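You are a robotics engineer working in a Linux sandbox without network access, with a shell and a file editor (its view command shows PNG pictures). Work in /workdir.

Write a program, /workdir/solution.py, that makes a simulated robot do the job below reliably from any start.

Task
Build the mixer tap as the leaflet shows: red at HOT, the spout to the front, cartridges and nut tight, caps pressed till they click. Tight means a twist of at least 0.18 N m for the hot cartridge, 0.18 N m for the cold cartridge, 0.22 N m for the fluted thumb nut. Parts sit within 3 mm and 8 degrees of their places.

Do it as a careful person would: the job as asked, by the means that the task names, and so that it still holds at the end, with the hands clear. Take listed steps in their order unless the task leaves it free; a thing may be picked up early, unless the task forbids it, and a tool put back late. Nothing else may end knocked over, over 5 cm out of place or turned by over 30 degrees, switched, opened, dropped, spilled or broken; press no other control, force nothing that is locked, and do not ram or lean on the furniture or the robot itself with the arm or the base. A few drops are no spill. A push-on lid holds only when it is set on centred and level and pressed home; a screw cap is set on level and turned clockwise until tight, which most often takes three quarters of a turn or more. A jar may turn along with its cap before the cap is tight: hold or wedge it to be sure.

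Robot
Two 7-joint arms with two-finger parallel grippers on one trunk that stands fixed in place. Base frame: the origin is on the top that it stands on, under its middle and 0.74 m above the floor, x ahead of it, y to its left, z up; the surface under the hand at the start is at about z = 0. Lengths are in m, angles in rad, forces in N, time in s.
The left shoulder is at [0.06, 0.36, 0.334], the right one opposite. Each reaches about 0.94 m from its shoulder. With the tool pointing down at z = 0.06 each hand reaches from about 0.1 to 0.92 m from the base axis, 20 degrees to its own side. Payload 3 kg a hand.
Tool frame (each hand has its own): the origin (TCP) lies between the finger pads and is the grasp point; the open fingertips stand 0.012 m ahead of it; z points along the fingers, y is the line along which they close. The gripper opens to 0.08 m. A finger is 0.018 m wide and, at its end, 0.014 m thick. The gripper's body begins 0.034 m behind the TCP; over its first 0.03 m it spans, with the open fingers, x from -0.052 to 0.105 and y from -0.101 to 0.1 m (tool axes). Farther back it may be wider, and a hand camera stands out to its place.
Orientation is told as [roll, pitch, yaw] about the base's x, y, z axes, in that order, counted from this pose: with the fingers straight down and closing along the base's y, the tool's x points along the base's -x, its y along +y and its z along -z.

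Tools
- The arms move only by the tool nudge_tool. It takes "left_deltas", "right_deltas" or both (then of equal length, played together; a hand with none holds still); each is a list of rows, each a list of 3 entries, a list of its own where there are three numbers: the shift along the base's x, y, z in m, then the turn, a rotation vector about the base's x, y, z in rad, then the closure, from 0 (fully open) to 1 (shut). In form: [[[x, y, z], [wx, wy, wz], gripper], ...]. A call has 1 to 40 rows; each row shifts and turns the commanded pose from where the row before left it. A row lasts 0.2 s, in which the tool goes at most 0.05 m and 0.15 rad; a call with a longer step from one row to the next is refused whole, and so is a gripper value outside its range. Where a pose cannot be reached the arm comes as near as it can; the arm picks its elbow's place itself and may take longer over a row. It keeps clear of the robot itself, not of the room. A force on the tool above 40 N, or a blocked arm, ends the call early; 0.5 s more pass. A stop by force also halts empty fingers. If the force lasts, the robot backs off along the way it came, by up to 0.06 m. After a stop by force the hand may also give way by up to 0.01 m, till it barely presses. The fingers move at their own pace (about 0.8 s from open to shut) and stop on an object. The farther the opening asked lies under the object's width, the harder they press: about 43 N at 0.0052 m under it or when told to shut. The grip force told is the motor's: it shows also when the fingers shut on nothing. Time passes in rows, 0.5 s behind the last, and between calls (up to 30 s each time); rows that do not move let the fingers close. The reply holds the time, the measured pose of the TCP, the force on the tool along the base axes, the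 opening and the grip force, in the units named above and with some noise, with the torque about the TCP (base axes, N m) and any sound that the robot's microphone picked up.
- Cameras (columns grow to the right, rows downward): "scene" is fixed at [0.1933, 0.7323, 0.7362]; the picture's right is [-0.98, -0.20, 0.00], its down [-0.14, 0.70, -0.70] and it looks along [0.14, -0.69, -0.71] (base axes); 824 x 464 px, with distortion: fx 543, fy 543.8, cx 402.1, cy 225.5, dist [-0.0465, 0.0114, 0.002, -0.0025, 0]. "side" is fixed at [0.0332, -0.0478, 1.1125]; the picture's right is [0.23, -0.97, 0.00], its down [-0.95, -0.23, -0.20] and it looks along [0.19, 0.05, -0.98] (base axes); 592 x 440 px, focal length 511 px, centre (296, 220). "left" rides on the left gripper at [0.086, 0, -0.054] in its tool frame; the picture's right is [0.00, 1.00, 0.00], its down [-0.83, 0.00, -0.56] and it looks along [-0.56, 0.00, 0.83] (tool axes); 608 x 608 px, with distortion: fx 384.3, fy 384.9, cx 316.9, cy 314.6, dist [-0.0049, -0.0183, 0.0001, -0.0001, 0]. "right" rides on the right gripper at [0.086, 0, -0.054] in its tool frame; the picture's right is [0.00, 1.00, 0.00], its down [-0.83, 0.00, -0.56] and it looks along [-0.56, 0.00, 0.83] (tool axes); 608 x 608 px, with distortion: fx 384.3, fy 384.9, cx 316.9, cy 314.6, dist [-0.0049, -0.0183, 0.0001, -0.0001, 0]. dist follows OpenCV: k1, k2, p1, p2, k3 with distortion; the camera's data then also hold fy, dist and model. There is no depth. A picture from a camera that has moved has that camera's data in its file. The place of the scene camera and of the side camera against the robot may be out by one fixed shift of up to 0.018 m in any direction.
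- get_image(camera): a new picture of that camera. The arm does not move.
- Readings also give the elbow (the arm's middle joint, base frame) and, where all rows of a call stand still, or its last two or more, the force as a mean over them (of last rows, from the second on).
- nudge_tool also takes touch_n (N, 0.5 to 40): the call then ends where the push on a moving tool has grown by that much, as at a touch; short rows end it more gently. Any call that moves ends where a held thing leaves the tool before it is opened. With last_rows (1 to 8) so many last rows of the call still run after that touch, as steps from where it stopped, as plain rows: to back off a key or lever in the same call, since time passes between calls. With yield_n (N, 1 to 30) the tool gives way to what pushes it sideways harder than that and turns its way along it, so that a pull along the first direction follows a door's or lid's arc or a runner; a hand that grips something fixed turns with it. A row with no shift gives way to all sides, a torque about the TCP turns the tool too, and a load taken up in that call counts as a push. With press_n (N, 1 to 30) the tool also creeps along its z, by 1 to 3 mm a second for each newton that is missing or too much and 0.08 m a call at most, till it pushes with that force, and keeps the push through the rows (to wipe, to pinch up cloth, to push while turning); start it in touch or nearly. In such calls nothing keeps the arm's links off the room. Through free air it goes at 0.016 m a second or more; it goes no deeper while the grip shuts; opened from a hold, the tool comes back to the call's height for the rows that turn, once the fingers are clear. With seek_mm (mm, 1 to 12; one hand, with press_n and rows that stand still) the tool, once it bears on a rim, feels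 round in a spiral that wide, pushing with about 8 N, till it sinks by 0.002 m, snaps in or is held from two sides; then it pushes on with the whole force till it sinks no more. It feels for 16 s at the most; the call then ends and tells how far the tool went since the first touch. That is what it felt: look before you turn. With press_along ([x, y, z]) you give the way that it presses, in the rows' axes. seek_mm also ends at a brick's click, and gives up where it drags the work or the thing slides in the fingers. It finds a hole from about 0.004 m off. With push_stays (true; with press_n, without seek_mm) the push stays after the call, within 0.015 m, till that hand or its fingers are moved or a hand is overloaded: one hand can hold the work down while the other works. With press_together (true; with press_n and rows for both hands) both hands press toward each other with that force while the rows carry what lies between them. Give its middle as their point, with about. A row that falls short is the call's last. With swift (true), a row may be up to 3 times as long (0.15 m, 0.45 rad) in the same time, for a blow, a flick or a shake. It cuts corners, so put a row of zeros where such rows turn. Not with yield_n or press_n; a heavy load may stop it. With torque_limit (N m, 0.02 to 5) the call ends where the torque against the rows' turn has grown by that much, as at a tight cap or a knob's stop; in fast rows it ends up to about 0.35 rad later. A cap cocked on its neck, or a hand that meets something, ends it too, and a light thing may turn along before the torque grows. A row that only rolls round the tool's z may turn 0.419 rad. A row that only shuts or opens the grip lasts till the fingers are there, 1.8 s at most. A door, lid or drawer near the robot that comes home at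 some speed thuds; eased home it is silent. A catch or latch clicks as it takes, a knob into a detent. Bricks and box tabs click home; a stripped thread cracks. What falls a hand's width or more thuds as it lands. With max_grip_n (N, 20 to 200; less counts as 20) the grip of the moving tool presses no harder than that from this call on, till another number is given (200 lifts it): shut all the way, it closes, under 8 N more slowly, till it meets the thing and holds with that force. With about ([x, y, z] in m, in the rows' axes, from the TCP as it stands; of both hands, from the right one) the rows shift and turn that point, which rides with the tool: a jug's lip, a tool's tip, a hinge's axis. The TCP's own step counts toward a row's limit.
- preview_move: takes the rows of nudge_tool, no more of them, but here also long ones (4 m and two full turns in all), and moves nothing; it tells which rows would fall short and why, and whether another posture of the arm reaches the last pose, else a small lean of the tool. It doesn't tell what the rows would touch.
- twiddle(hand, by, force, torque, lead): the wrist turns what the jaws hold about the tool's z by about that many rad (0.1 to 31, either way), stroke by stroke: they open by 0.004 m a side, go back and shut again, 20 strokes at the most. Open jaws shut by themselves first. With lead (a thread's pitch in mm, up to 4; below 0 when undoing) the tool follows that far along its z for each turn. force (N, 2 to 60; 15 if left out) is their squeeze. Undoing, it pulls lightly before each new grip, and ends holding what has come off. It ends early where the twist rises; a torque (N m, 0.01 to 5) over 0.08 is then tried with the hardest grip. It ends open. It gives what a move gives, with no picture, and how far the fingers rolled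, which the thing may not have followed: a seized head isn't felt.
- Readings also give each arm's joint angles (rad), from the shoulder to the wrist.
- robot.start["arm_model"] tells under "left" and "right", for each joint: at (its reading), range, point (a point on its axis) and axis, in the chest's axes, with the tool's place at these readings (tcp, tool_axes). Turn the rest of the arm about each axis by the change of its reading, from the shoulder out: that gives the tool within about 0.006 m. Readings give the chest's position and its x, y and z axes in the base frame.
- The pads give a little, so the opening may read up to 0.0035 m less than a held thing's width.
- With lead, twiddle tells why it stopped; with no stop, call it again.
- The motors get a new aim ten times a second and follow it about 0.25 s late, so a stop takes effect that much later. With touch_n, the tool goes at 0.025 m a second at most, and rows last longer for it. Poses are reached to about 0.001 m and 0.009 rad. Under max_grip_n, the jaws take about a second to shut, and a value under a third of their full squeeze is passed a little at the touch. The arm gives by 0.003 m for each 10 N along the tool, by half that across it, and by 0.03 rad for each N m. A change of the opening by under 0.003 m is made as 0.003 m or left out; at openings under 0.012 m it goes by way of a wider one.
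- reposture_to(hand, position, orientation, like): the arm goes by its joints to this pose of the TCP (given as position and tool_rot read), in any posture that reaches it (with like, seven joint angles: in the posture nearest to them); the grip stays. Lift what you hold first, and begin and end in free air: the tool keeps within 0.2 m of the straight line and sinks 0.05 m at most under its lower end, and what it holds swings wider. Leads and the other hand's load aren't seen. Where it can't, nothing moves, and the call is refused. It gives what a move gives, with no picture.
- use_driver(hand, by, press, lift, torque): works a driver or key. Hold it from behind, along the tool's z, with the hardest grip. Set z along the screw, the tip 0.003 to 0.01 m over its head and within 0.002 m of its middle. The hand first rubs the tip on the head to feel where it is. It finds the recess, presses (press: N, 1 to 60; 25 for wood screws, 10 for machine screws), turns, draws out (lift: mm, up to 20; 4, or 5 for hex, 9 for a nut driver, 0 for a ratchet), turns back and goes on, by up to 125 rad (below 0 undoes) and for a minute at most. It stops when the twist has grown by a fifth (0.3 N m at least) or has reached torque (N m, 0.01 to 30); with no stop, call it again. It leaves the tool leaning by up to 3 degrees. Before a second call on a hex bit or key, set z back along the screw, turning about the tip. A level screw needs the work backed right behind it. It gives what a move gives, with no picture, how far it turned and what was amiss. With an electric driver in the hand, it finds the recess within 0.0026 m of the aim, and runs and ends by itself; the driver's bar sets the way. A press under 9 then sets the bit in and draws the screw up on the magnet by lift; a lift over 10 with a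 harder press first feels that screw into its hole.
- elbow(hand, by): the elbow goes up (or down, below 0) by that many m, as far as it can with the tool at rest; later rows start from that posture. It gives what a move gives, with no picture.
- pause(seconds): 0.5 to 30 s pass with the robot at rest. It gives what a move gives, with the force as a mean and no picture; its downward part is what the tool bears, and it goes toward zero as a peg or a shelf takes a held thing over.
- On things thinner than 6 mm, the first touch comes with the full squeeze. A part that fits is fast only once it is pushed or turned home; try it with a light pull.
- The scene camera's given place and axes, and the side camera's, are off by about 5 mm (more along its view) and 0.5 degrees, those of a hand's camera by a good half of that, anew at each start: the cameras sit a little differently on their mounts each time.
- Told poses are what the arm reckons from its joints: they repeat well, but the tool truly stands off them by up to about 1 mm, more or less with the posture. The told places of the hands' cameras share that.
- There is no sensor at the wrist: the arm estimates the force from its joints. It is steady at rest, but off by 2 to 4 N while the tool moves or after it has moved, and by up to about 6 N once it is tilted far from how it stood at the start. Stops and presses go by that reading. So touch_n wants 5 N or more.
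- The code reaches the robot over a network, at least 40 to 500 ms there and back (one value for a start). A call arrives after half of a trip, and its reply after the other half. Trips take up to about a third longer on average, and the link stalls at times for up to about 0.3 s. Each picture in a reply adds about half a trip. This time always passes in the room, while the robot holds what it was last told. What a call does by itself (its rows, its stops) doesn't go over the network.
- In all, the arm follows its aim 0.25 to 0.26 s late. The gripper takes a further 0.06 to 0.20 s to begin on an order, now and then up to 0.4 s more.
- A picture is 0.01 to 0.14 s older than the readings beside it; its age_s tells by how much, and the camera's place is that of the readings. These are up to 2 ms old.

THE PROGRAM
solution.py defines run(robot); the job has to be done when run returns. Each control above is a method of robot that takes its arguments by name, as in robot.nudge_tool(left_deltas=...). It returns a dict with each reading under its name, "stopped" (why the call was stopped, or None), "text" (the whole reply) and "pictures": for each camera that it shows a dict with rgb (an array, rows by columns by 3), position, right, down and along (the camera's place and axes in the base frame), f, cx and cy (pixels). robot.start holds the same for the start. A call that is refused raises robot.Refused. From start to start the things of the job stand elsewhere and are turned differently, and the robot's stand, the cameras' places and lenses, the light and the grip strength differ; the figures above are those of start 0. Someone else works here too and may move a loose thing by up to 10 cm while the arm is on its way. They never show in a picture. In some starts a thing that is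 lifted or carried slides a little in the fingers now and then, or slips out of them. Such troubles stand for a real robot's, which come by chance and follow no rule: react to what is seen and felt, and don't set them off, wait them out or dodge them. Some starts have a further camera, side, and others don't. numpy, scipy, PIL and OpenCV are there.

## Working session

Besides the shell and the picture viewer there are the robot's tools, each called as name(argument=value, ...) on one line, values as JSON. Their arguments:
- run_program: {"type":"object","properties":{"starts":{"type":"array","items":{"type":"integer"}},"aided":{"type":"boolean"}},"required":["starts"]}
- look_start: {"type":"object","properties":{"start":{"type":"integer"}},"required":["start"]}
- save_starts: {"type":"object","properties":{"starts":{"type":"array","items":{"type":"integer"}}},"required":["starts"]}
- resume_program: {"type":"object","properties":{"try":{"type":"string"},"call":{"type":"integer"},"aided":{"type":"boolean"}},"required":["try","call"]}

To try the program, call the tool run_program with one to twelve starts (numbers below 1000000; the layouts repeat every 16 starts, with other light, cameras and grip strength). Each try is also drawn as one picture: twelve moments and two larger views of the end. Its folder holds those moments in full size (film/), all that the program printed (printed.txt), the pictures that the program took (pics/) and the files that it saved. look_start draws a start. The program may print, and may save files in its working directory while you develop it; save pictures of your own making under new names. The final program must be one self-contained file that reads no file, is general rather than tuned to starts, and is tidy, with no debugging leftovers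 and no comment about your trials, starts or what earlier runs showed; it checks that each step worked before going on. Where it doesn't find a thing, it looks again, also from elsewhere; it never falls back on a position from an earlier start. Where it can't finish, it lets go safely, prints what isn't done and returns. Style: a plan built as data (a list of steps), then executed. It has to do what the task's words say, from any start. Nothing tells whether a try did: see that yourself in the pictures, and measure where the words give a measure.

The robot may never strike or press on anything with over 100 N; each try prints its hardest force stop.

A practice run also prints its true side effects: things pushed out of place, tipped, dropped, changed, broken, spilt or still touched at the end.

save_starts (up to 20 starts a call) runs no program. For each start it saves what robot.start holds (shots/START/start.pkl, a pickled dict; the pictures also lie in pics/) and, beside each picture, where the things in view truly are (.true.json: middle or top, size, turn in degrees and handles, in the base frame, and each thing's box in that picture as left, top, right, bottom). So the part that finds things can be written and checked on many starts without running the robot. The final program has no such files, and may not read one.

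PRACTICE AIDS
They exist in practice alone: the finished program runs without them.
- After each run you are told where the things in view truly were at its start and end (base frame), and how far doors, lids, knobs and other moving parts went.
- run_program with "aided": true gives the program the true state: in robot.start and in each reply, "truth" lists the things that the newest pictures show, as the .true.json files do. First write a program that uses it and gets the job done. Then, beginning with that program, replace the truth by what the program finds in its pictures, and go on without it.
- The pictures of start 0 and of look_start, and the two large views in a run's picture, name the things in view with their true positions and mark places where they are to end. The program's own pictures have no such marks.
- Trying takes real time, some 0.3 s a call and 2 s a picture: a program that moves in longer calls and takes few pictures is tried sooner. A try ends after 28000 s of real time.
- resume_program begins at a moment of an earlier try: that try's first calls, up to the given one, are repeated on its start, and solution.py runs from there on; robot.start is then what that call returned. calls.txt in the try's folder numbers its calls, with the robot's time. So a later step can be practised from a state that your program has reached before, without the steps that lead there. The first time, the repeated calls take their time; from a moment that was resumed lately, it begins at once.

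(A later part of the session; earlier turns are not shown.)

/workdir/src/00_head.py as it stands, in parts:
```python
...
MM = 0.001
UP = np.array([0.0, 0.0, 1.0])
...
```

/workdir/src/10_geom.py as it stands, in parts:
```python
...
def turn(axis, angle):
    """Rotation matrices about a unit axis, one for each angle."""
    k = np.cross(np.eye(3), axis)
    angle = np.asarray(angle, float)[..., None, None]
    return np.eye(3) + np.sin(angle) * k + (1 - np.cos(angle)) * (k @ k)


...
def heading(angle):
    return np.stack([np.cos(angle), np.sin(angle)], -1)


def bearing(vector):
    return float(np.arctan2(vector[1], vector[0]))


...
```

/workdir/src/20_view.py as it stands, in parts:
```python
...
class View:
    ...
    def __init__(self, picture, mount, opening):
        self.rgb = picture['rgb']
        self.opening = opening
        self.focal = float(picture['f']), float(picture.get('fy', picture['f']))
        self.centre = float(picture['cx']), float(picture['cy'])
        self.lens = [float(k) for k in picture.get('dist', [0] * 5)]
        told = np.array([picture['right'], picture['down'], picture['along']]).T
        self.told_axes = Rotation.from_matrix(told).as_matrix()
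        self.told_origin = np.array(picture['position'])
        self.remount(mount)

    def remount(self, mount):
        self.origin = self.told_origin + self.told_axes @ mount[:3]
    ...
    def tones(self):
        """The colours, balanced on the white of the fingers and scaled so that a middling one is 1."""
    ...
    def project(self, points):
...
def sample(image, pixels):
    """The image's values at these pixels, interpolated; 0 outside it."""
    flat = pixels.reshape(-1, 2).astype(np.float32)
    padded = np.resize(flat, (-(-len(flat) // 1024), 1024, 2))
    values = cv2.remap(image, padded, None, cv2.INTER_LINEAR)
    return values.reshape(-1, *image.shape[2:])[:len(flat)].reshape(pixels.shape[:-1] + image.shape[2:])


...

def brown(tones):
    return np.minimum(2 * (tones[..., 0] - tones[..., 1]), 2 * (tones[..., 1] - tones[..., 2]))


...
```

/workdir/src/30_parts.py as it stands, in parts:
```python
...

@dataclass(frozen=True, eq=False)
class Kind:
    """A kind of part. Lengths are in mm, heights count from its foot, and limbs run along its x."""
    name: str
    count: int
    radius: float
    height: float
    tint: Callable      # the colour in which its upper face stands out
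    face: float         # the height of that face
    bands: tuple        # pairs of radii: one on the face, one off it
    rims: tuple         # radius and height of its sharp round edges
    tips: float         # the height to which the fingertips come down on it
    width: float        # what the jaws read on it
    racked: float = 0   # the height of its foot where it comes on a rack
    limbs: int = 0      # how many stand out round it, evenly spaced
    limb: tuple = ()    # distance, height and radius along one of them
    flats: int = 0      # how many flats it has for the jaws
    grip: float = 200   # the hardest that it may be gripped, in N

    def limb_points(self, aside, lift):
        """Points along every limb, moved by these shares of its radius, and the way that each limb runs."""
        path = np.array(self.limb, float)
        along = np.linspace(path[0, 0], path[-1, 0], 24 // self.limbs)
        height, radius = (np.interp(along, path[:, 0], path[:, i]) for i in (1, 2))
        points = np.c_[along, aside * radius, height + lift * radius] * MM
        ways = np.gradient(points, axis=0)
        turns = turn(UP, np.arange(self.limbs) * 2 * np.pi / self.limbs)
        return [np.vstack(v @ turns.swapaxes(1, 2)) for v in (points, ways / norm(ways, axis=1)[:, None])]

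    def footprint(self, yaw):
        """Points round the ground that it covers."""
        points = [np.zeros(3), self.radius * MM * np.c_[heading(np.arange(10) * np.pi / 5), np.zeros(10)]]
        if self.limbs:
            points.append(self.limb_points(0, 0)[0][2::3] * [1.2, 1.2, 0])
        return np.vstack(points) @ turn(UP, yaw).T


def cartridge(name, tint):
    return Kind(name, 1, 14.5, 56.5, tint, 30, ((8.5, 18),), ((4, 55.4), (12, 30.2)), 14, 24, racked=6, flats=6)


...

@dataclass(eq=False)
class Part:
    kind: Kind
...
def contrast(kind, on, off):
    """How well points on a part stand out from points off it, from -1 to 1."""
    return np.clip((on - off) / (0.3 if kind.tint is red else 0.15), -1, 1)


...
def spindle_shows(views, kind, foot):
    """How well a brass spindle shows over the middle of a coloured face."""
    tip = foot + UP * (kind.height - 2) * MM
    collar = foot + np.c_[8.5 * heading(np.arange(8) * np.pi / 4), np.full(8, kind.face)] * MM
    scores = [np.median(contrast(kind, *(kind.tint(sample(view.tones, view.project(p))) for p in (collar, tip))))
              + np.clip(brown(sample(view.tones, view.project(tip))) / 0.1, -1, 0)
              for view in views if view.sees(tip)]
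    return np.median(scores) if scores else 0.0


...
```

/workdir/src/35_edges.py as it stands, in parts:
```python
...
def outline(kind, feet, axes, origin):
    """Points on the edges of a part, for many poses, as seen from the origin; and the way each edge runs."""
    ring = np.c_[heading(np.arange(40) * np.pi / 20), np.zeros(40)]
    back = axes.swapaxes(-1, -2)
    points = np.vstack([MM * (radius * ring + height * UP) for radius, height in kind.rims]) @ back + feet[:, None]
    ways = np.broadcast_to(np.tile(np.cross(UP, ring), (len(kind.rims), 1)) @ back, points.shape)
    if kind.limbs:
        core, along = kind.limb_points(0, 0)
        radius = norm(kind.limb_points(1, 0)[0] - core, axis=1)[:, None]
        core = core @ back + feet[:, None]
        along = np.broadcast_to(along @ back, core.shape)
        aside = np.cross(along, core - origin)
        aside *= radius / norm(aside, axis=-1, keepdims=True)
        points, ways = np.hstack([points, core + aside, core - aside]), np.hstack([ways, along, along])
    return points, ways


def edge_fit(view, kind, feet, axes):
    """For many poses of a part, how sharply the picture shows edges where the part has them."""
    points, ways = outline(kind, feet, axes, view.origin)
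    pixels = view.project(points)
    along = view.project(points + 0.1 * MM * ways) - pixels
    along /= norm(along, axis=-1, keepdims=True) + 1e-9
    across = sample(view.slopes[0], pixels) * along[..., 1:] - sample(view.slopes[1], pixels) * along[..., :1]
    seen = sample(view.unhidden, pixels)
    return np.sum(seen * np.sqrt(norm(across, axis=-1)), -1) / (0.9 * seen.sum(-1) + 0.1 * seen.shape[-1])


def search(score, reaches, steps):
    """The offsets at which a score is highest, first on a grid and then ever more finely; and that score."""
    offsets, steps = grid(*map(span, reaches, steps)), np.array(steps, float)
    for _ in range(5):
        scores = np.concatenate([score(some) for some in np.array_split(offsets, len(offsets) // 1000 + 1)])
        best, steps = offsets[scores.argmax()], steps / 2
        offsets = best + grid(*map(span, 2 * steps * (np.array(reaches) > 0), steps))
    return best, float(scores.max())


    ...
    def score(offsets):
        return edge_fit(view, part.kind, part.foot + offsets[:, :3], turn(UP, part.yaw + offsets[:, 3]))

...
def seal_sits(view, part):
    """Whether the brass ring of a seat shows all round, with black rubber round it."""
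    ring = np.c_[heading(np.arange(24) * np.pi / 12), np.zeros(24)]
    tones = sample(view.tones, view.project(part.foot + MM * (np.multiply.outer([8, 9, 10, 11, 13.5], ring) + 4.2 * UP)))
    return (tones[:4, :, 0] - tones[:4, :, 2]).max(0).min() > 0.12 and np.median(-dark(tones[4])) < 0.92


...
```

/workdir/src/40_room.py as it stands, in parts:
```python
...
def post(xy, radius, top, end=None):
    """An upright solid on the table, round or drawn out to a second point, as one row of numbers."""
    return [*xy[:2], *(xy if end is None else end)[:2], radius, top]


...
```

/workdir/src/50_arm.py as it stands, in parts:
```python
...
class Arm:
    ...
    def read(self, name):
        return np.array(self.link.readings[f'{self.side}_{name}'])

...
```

View /workdir/tmp/a.png

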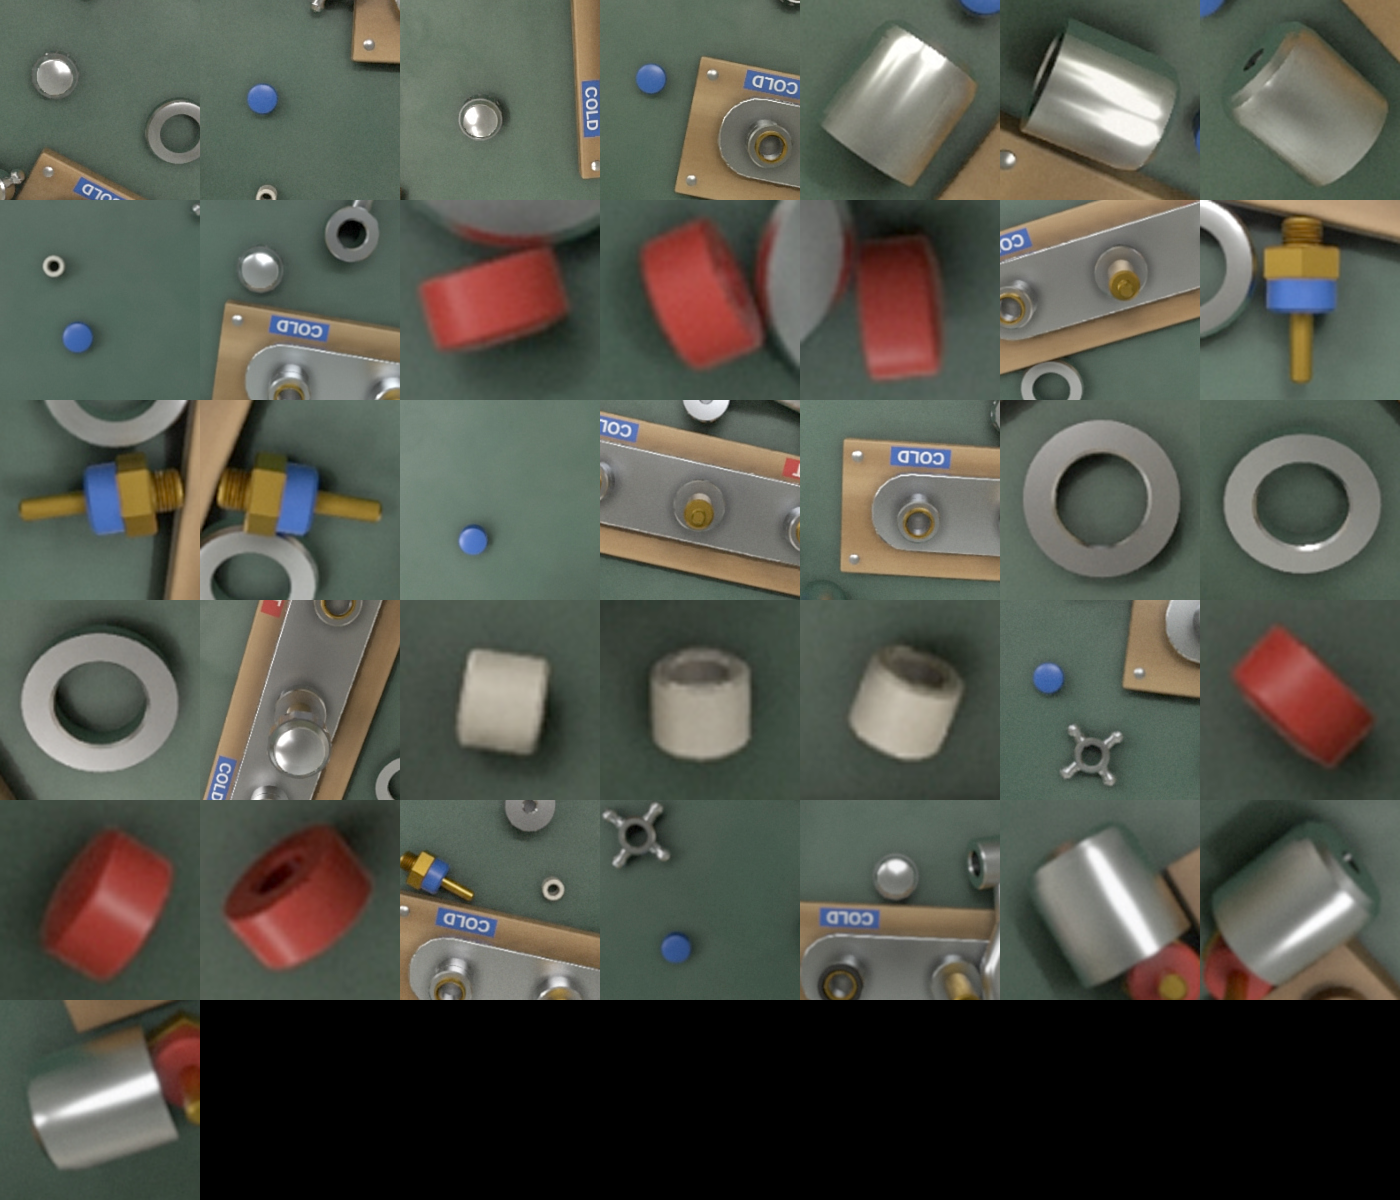

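```bash
cd /workdir && cp -r src tmp/src030 && python - <<'E'
p='src/20_view.py'; s=open(p).read()
s=s.replace('''def brown(tones):''','''def golden(tones):
    return np.minimum(tones[..., 0], tones[..., 1]) - tones[..., 2]


def brown(tones):''')
open(p,'w').write(s)
p='src/30_parts.py'; s=open(p).read()
a=s.index('@dataclass(frozen=True, eq=False)\nclass Kind'); b=s.index('@dataclass(eq=False)\nclass Part')
new='''@dataclass(frozen=True, eq=False)
class Kind:
    """A kind of part. Lengths are in mm, heights count from its foot, and limbs run along its x."""
    name: str
    count: int
    radius: float
    height: float
    tint: Callable      # the colour in which it stands out
    drum: tuple         # radius, lower and upper end of its body in that colour
    face: float         # the height of its upper face
    bands: tuple        # pairs of radii: one on the face, one off it
    rims: tuple         # radius and height of its sharp round edges, as seen from above
    under: tuple        # the same from below; none where both ends are alike
    tips: float         # the height to which the fingertips come down on it
    width: float        # what the jaws read on it
    racked: float = 0   # the height of its foot where it comes on a rack
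    brass: tuple = ()   # further drums, of brass
    limbs: int = 0      # how many stand out round it, evenly spaced
    limb: tuple = ()    # distance, height and radius along one of them
    flats: int = 0      # how many flats it has for the jaws
    grip: float = 200   # the hardest that it may be gripped, in N

    @property
    def middle(self):
        return UP * (self.drum[1] + self.drum[2]) / 2 * MM

    def limb_points(self, aside, lift):
        """Points along every limb, moved by these shares of its radius, and the way that each limb runs."""
        path = np.array(self.limb, float)
        along = np.linspace(path[0, 0], path[-1, 0], 24 // self.limbs)
        height, radius = (np.interp(along, path[:, 0], path[:, i]) for i in (1, 2))
        points = np.c_[along, aside * radius, height + lift * radius] * MM
        ways = np.gradient(points, axis=0)
        turns = turn(UP, np.arange(self.limbs) * 2 * np.pi / self.limbs)
        return [np.vstack(v @ turns.swapaxes(1, 2)) for v in (points, ways / norm(ways, axis=1)[:, None])]

    def footprint(self, yaw):
        """Points round the ground that it covers."""
        points = [np.zeros(3), self.radius * MM * circle(10)]
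        if self.limbs:
            points.append(self.limb_points(0, 0)[0][2::3] * [1.2, 1.2, 0])
        return np.vstack(points) @ turn(UP, yaw).T

    def hull(self):
        """Points all round its outside."""
        rims = [MM * (radius * circle(12) + end * UP) for radius, *ends in (self.drum, *self.brass) for end in ends]
        return np.vstack(rims + [self.footprint(0) * [1, 1, 0]] * bool(self.limbs))


def cartridge(name, tint):
    return Kind(name, 1, 14.5, 56.5, tint, (12, 21, 30.2), 30, ((8.5, 18),), ((4, 55.4), (12, 30.2)), ((7, 0),), 14, 24,
                racked=6, brass=((13, 10, 21), (7, 0, 10), (4, 30, 56)), flats=6)


def cap(name, tint):
    return Kind(name, 1, 11, 12, tint, (11, 0, 10), 10, ((8, 14.5), (1, 14.5)), ((11, 10),), ((11, 0), (4.2, 0)), 0, 20.7)


KINDS = {kind.name: kind for kind in (
    Kind('spout', 1, 18, 32, pale, (18, 0, 31), 31.5, ((13, 6), (15.5, 21)), ((9.4, 30.6), (18, 30.6), (10.6, 32)),
         ((18, 0), (9.4, 0)), 22, 35.2, limbs=1, limb=((22, 14.5, 7.5), (45, 17, 7.5), (72, 36, 7.5), (95, 38, 7.5))),
    Kind('handle', 2, 15, 14, pale, (13.6, 0, 13), 13, ((10.5, 5.5),), ((8, 13), (13.6, 12), (12, 14)), ((13.6, 0), (8, 0)),
         0, 27.6, limbs=4, limb=((16.5, 7, 3.7), (20.5, 7, 3.7), (23.5, 7, 5), (26, 7, 5))),
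    cartridge('hot cartridge', red),
    cartridge('cold cartridge', blue),
    Kind('flange', 2, 26, 10, pale, (25.5, 0, 9.5), 9.5, ((18, 13), (22, 27.5)), ((15.6, 9.7), (24.6, 9.2)),
         ((15.6, 0), (26, 0)), 0, 50.3),
    Kind('slip ring', 2, 17, 5, pale, (17, 0, 5), 5, ((12.5, 6), (14.5, 20)), ((9.4, 4.4), (17, 4.8)), (), 0, 32.5, racked=24),
    Kind('seal', 2, 15.2, 5.5, dark, (15.2, 1, 4.5), 4, ((13.3, 5.5), (13.3, 18.5)), ((15.2, 2.5), (11.6, 3.6)), (), 0.5, 28.6,
         racked=24, grip=20),
    Kind('bell', 2, 20.5, 43, pale, (20, 0, 41), 42, ((7.5, 2), (14.5, 22)), ((4.8, 43), (19.2, 40), (16, 43)),
         ((20.5, 0), (18, 0)), 29, 39.5),
    Kind('bush', 2, 7.5, 12.5, pale, (7.5, 0, 12.5), 12, ((6, 2), (6, 10.5)), ((4.4, 12), (7.5, 12)), (), 0, 14.1),
    cap('red cap', red),
    cap('blue cap', blue),
    Kind('nut', 1, 17, 20.5, pale, (16.5, 0, 16), 15, ((11, 20), (2, 20)), ((16.5, 13.5), (12.8, 17.5)), ((17, 0), (4.5, 0)),
         5, 33))}


'''
s=s[:a]+new+s[b:]
s=s.replace("collar = foot + np.c_[8.5 * heading(np.arange(8) * np.pi / 4), np.full(8, kind.face)] * MM","collar = foot + (8.5 * circle(8) + kind.face * UP) * MM")
open(p,'w').write(s)
p='src/10_geom.py'; s=open(p).read()
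s=s.replace('''def bearing(vector):''','''def circle(count):
    """Points evenly round the level unit circle."""
    return np.c_[heading(np.arange(count) * 2 * np.pi / count), np.zeros(count)]


def unit(vectors):
    return vectors / (norm(vectors, axis=-1, keepdims=True) + 1e-9)


def dot(a, b):
    return np.sum(a * b, -1, keepdims=True)


def bearing(vector):''')
open(p,'w').write(s)
p='src/35_edges.py'; s=open(p).read()
s=s.replace("ring = np.c_[heading(np.arange(40) * np.pi / 20), np.zeros(40)]","ring = circle(40)").replace("np.c_[heading(np.arange(24) * np.pi / 12), np.zeros(24)]","circle(24)")
open(p,'w').write(s)
E
cat > src/37_fallen.py <<'E'
# ---------------------------------------------------------------- parts that lie anyhow

@dataclass(eq=False)
class Fallen:
    """A part that does not stand on the table as it should."""
    kind: Kind
    foot: np.ndarray
    axes: np.ndarray
    score: float = 0.0

    @property
    def middle(self):
        return self.foot + self.axes @ self.kind.middle

    @property
    def tilt(self):
        return np.arccos(np.clip(self.axes[2, 2], -1, 1))

    def posts(self):
        kind = self.kind
        top = (self.foot + kind.hull() @ self.axes.T)[:, 2].max()
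        pulled_in = min(kind.radius, kind.height / 2)
        low, high = self.foot + np.outer([pulled_in, kind.height - pulled_in], self.axes[:, 2]) * MM
        limbs = self.foot + kind.limb_points(0, 0)[0] @ self.axes.T if kind.limbs else []
        return [post(low, kind.radius * MM, top, high)] + [post(at, kind.limb[-1][2] * MM, at[2] + kind.limb[-1][2] * MM) for at in limbs]


def drum_outline(drum, feet, axes, origin):
    """For many poses of a drum, points round its outline as seen from the origin, and the outward way at each."""
    radius, low, high = np.multiply(drum, MM, dtype=np.float32)
    axis = axes[:, None, :, 2]
    middle = feet[:, None] + axis * (low + high) / 2
    sight = unit(middle - origin)
    side = unit(np.cross(axis, sight) + 1e-6)
    up, deep = np.cross(sight, side), np.cross(axis, side)
    facing = dot(axis, sight)
    cosine, sine = heading(np.r_[(np.arange(12) + 0.5) * np.pi / 6, 0, 0, np.pi, np.pi], ).T[:, :, None].astype(np.float32)
    ends = np.r_[np.sign(sine[:12, 0]), -0.5, 0.5, -0.5, 0.5][:, None].astype(np.float32) * np.sign(dot(axis, up))
    points = middle + radius * (cosine * side + sine * np.sign(facing) * deep) + ends * axis * (high - low) / 2
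    return points, unit((abs(facing) + 0.01) * cosine * side + sine * up)


def limb_outline(kind, feet, axes, origin):
    """The same for the limbs of a part."""
    core, along = kind.limb_points(0, 0)
    radius = norm(kind.limb_points(1, 0)[0] - core, axis=1)[::2, None].astype(np.float32)
    core, along = (v[::2].astype(np.float32) @ axes.swapaxes(1, 2) for v in (core, along))
    aside = unit(np.cross(along, core + feet[:, None] - origin))
    return feet[:, None] + np.hstack([core + radius * aside, core - radius * aside]), np.hstack([aside, -aside])


def outlines(kind, feet, axes, origin):
    """The outlines of the pieces of a part, each with its tint."""
    origin = origin.astype(np.float32)
    found = [(kind.tint, *drum_outline(kind.drum, feet, axes, origin))]
    found += [(golden, *drum_outline(drum, feet, axes, origin)) for drum in kind.brass[::2]]
    return found + ([(kind.tint, *limb_outline(kind, feet, axes, origin))] if kind.limbs else [])


def colour_fit(views, kind, feet, axes, blur):
    """For many poses of a part, how well its colours stand out along its outline, from -1 to 1."""
    total, weight = 0, 0
    for view in views:
        for tint, points, outward in outlines(kind, feet, axes, view.origin):
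            on, off = (view.project(points + side * blur * outward) for side in (-1, 1))
            seen = sample(view.unhidden, off)
            total += np.sum(seen * contrast(kind, *(sample(view.tinted(tint), pixels) for pixels in (on, off))), 1)
            weight += seen.sum(1) + 1 / len(views)
    return total / (weight + 2)


def rim_fit(views, kind, feet, axes):
    """For many poses of a part, how sharply the edges show that it turns to the camera, from 0 to 1."""
    rims = [(*rim, 1) for rim in kind.rims] + [(*rim, -1) for rim in kind.under or [(r, kind.height - h) for r, h in kind.rims]]
    ring = circle(20)
    radii, heights, ends = np.repeat(rims, len(ring), 0).T[..., None]
    ring, back = np.tile(ring, (len(rims), 1)), axes.swapaxes(1, 2)
    on_rims, radial = feet[:, None] + MM * (radii * ring + heights * UP) @ back, ring @ back
    total, weight = 0, 0
    for view in views:
        toward = unit(view.origin - on_rims)
        shown = (ends * dot(toward, back[:, None, 2]) > 0.15) | ((radii > 0.92 * kind.drum[0]) & (dot(toward, radial) > 0))
        edges = [(on_rims, np.cross(back[:, None, 2], radial), shown[..., 0])]
        edges += [(points, np.cross(outward, toward[:, :1]), 1) for _, points, outward in outlines(kind, feet, axes, view.origin)]
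        for points, ways, shown in edges:
            across, along, seen = edge_slopes(view, points, ways)
            sharp = np.clip(across - along, 0, None)
            total, weight = total + np.sum(shown * seen * sharp / (sharp + 0.03), 1), weight + np.sum(shown * seen, 1)
    return total / (weight + 10)


def evolve(score, middles, axes, rounds, random):
    """Poses ever nearer to those that score best: in each round the best ones breed others round them."""
    for parents, children, shift, spin in rounds:
        scores = np.concatenate([score(middles[i:i + 2000], axes[i:i + 2000]) for i in range(0, len(middles), 2000)])
        order, best = np.argsort(-scores), []
        while len(best) < parents and len(order):
            best.append(order[0])
            order = order[(norm(middles[order] - middles[order[0]], axis=1) > 2 * shift)
                          | (np.sum(axes[order] * axes[order[0]], (1, 2)) < 1 + 2 * np.cos(2 * spin))]
        sizes = np.linspace(0, 1, children)[:, None]
        middles = np.vstack(middles[best, None] + shift * sizes * random.normal(size=(len(best), children, 3)))
        spins = Rotation.from_rotvec(np.vstack(spin * sizes * random.normal(size=(len(best), children, 3))))
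        axes = spins.as_matrix() @ np.repeat(axes[best], children, 0)
        middles, axes = middles.astype(np.float32), axes.astype(np.float32)
    return middles, axes, scores[best]
E
python - <<'E'
p='/workdir/src/35_edges.py'; s=open(p).read()
a=s.index('def edge_fit'); b=s.index('def search')
s=s[:a]+'''def edge_slopes(view, points, ways):
    """How steeply the picture changes across and along edges at these points, and whether it shows them."""
    pixels = view.project(points)
    du, dv = np.split(unit(view.project(points + 0.2 * MM * ways) - pixels), 2, -1)
    by_u, by_v = (sample(slope, pixels) for slope in view.slopes)
    return norm(by_u * dv - by_v * du, axis=-1), norm(by_u * du + by_v * dv, axis=-1), sample(view.unhidden, pixels)


def edge_fit(view, kind, feet, axes):
    """For many poses of an upright part, how sharply the picture shows edges where the part has them."""
    across, _, seen = edge_slopes(view, *outline(kind, feet, axes, view.origin))
    return np.sum(seen * np.sqrt(across), -1) / (0.9 * seen.sum(-1) + 0.1 * seen.shape[-1])


'''+s[b:]
open(p,'w').write(s)
p='/workdir/src/20_view.py'; s=open(p).read()
s=s.replace('''        self.remount(mount)

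    def remount''','''        self.tinted = lru_cache(None)(lambda tint: np.ascontiguousarray(tint(self.tones)))
        self.remount(mount)

    def remount''')
open(p,'w').write(s)
E
```

```text
(no output)
```

```bash
cd /workdir && ls -la . src dev tmp | head -150 && wc -l src/*
```

```text
.:
total 132
drwxr-xr-x 10 agent agent  4096 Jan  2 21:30 .
drwxr-xr-x 22 root  root   4096 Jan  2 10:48 ..
drwxr-xr-x  2 agent agent  4096 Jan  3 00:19 __pycache__
drwxr-xr-x  2 agent agent  4096 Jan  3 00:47 dev
drwxr-xr-x  2 agent agent  4096 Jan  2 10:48 pics
drwxr-xr-x 70 agent agent  4096 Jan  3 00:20 runs
drwxr-xr-x 18 agent agent  4096 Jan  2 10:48 shots
-rw-r--r--  1 agent agent 90272 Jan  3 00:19 solution.py
drwxr-xr-x  2 agent agent  4096 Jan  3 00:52 src
drwxr-xr-x  3 agent agent  4096 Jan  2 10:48 start0
drwxr-xr-x  4 agent agent  4096 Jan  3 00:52 tmp

dev:
total 152
drwxr-xr-x  2 agent agent 4096 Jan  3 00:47 .
drwxr-xr-x 10 agent agent 4096 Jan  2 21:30 ..
-rw-r--r--  1 agent agent 2820 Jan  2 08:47 ba.py
-rw-r--r--  1 agent agent 2446 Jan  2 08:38 base.py
-rw-r--r--  1 agent agent 1004 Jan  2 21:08 data.py
-rw-r--r--  1 agent agent 3563 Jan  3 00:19 drop_job.py
-rw-r--r--  1 agent agent  986 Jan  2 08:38 e1.py
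-rw-r--r--  1 agent agent 1278 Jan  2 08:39 e2.py
-rw-r--r--  1 agent agent  900 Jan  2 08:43 e3.py
-rw-r--r--  1 agent agent 1796 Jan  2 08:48 e4.py
-rw-r--r--  1 agent agent  455 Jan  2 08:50 e5.py
-rw-r--r--  1 agent agent 2413 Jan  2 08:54 e6.py
-rw-r--r--  1 agent agent 1964 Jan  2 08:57 e7.py
-rw-r--r--  1 agent agent  768 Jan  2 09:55 e8.py
-rw-r--r--  1 agent agent 1460 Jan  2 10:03 edges.py
-rw-r--r--  1 agent agent 1063 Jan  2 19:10 fake.py
-rw-r--r--  1 agent agent 1273 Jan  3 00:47 falls.py
-rw-r--r--  1 agent agent 1293 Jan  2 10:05 handfit.py
-rw-r--r--  1 agent agent 1698 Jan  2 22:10 held.py
-rw-r--r--  1 agent agent 3076 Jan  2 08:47 hough.py
-rw-r--r--  1 agent agent 4232 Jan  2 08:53 kin.py
-rw-r--r--  1 agent agent 1106 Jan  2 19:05 lay.py
-rw-r--r--  1 agent agent  963 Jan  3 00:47 log.py
-rw-r--r--  1 agent agent 2401 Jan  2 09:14 man.py
-rw-r--r--  1 agent agent 2536 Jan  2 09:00 man2.py
-rwxr-xr-x  1 agent agent  152 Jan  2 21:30 mk.sh
-rw-r--r--  1 agent agent  878 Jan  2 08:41 mont.py
-rw-r--r--  1 agent agent 1968 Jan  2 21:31 plantest.py
-rw-r--r--  1 agent agent 2015 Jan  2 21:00 probe_job.py
-rw-r--r--  1 agent agent 1130 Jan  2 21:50 show.py
-rwxr-xr-x  1 agent agent  335 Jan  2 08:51 show.sh
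-rw-r--r--  1 agent agent 1597 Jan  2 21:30 spy.py
-rw-r--r--  1 agent agent 1696 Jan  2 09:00 st0.py
-rw-r--r--  1 agent agent 2530 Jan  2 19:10 survey_job.py
-rw-r--r--  1 agent agent  397 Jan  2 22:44 trouble.py
-rw-r--r--  1 agent agent  227 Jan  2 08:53 truth.py
-rw-r--r--  1 agent agent 2551 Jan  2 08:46 vis.py

src:
total 120
drwxr-xr-x  2 agent agent  4096 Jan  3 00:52 .
drwxr-xr-x 10 agent agent  4096 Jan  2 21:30 ..
-rw-r--r--  1 agent agent  1693 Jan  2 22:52 00_head.py
-rw-r--r--  1 agent agent  6650 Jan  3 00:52 10_geom.py
-rw-r--r--  1 agent agent  9578 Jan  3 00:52 20_view.py
-rw-r--r--  1 agent agent 11685 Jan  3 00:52 30_parts.py
-rw-r--r--  1 agent agent  3650 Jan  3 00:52 35_edges.py
-rw-r--r--  1 agent agent  5741 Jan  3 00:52 37_fallen.py
-rw-r--r--  1 agent agent  8237 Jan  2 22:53 40_room.py
-rw-r--r--  1 agent agent 15214 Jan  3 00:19 50_arm.py
-rw-r--r--  1 agent agent  6334 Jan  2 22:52 60_grasp.py
-rw-r--r--  1 agent agent 14074 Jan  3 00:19 70_job.py
-rw-r--r--  1 agent agent  7175 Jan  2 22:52 75_steps.py
-rw-r--r--  1 agent agent  2223 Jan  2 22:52 80_plan.py

tmp:
total 24596
drwxr-xr-x  4 agent agent    4096 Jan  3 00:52 .
drwxr-xr-x 10 agent agent    4096 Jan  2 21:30 ..
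-rw-r--r--  1 agent agent 1758614 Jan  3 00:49 a.png
-rw-r--r--  1 agent agent  470330 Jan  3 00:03 a77.png
-rw-r--r--  1 agent agent  439360 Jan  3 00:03 a79.png
-rw-r--r--  1 agent agent  367491 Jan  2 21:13 b.png
-rw-r--r--  1 agent agent  807996 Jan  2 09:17 b1.png
-rw-r--r--  1 agent agent  882285 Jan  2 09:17 b2.png
-rw-r--r--  1 agent agent 1983158 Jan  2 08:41 c.png
-rw-r--r--  1 agent agent   95061 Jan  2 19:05 lay.png
-rw-r--r--  1 agent agent 3606782 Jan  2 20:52 log.pkl
-rw-r--r--  1 agent agent 1053611 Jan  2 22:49 m.png
-rw-r--r--  1 agent agent    2249 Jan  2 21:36 p1.txt
-rw-r--r--  1 agent agent    2659 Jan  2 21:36 p2.txt
-rw-r--r--  1 agent agent 3021420 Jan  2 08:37 scene0.png
-rw-r--r--  1 agent agent 2011782 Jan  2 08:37 scene12.png
-rw-r--r--  1 agent agent 2895053 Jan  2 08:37 scene6.png
-rw-r--r--  1 agent agent 3194533 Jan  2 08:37 side0.png
-rw-r--r--  1 agent agent 2457434 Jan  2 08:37 side9.png
drwxr-xr-x  2 agent agent    4096 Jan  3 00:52 src030
-rw-r--r--  1 agent agent     630 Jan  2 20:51 t1.py
-rw-r--r--  1 agent agent    2041 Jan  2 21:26 t10.py
-rw-r--r--  1 agent agent    1618 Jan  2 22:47 t11.py
-rw-r--r--  1 agent agent    1167 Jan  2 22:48 t12.py
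-rw-r--r--  1 agent agent    1315 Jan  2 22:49 t13.py
-rw-r--r--  1 agent agent     772 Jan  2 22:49 t14.py
-rw-r--r--  1 agent agent    2010 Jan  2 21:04 t2.py
-rw-r--r--  1 agent agent    1214 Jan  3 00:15 t20.py
-rw-r--r--  1 agent agent    1349 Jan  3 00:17 t21.py
-rw-r--r--  1 agent agent     733 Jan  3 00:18 t22.py
-rw-r--r--  1 agent agent     735 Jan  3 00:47 t23.py
-rw-r--r--  1 agent agent     975 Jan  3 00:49 t24.py
-rw-r--r--  1 agent agent     620 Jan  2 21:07 t3.py
-rw-r--r--  1 agent agent     867 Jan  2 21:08 t4.py
-rw-r--r--  1 agent agent     819 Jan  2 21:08 t5.py
-rw-r--r--  1 agent agent    2587 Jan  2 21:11 t6.py
-rw-r--r--  1 agent agent    1402 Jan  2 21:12 t7.py
-rw-r--r--  1 agent agent    1841 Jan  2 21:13 t8.py
-rw-r--r--  1 agent agent    1209 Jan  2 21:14 t9.py
drwxr-xr-x  2 agent agent    4096 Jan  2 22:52 v029
-rw-r--r--  1 agent agent     240 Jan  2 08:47 x_left.npy
-rw-r--r--  1 agent agent     240 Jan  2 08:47 x_right.npy
   55 src/00_head.py
  164 src/10_geom.py
  214 src/20_view.py
  236 src/30_parts.py
   69 src/35_edges.py
  106 src/37_fallen.py
  153 src/40_room.py
  303 src/50_arm.py
  141 src/60_grasp.py
  293 src/70_job.py
  175 src/75_steps.py
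   48 src/80_plan.py
 1957 total
```

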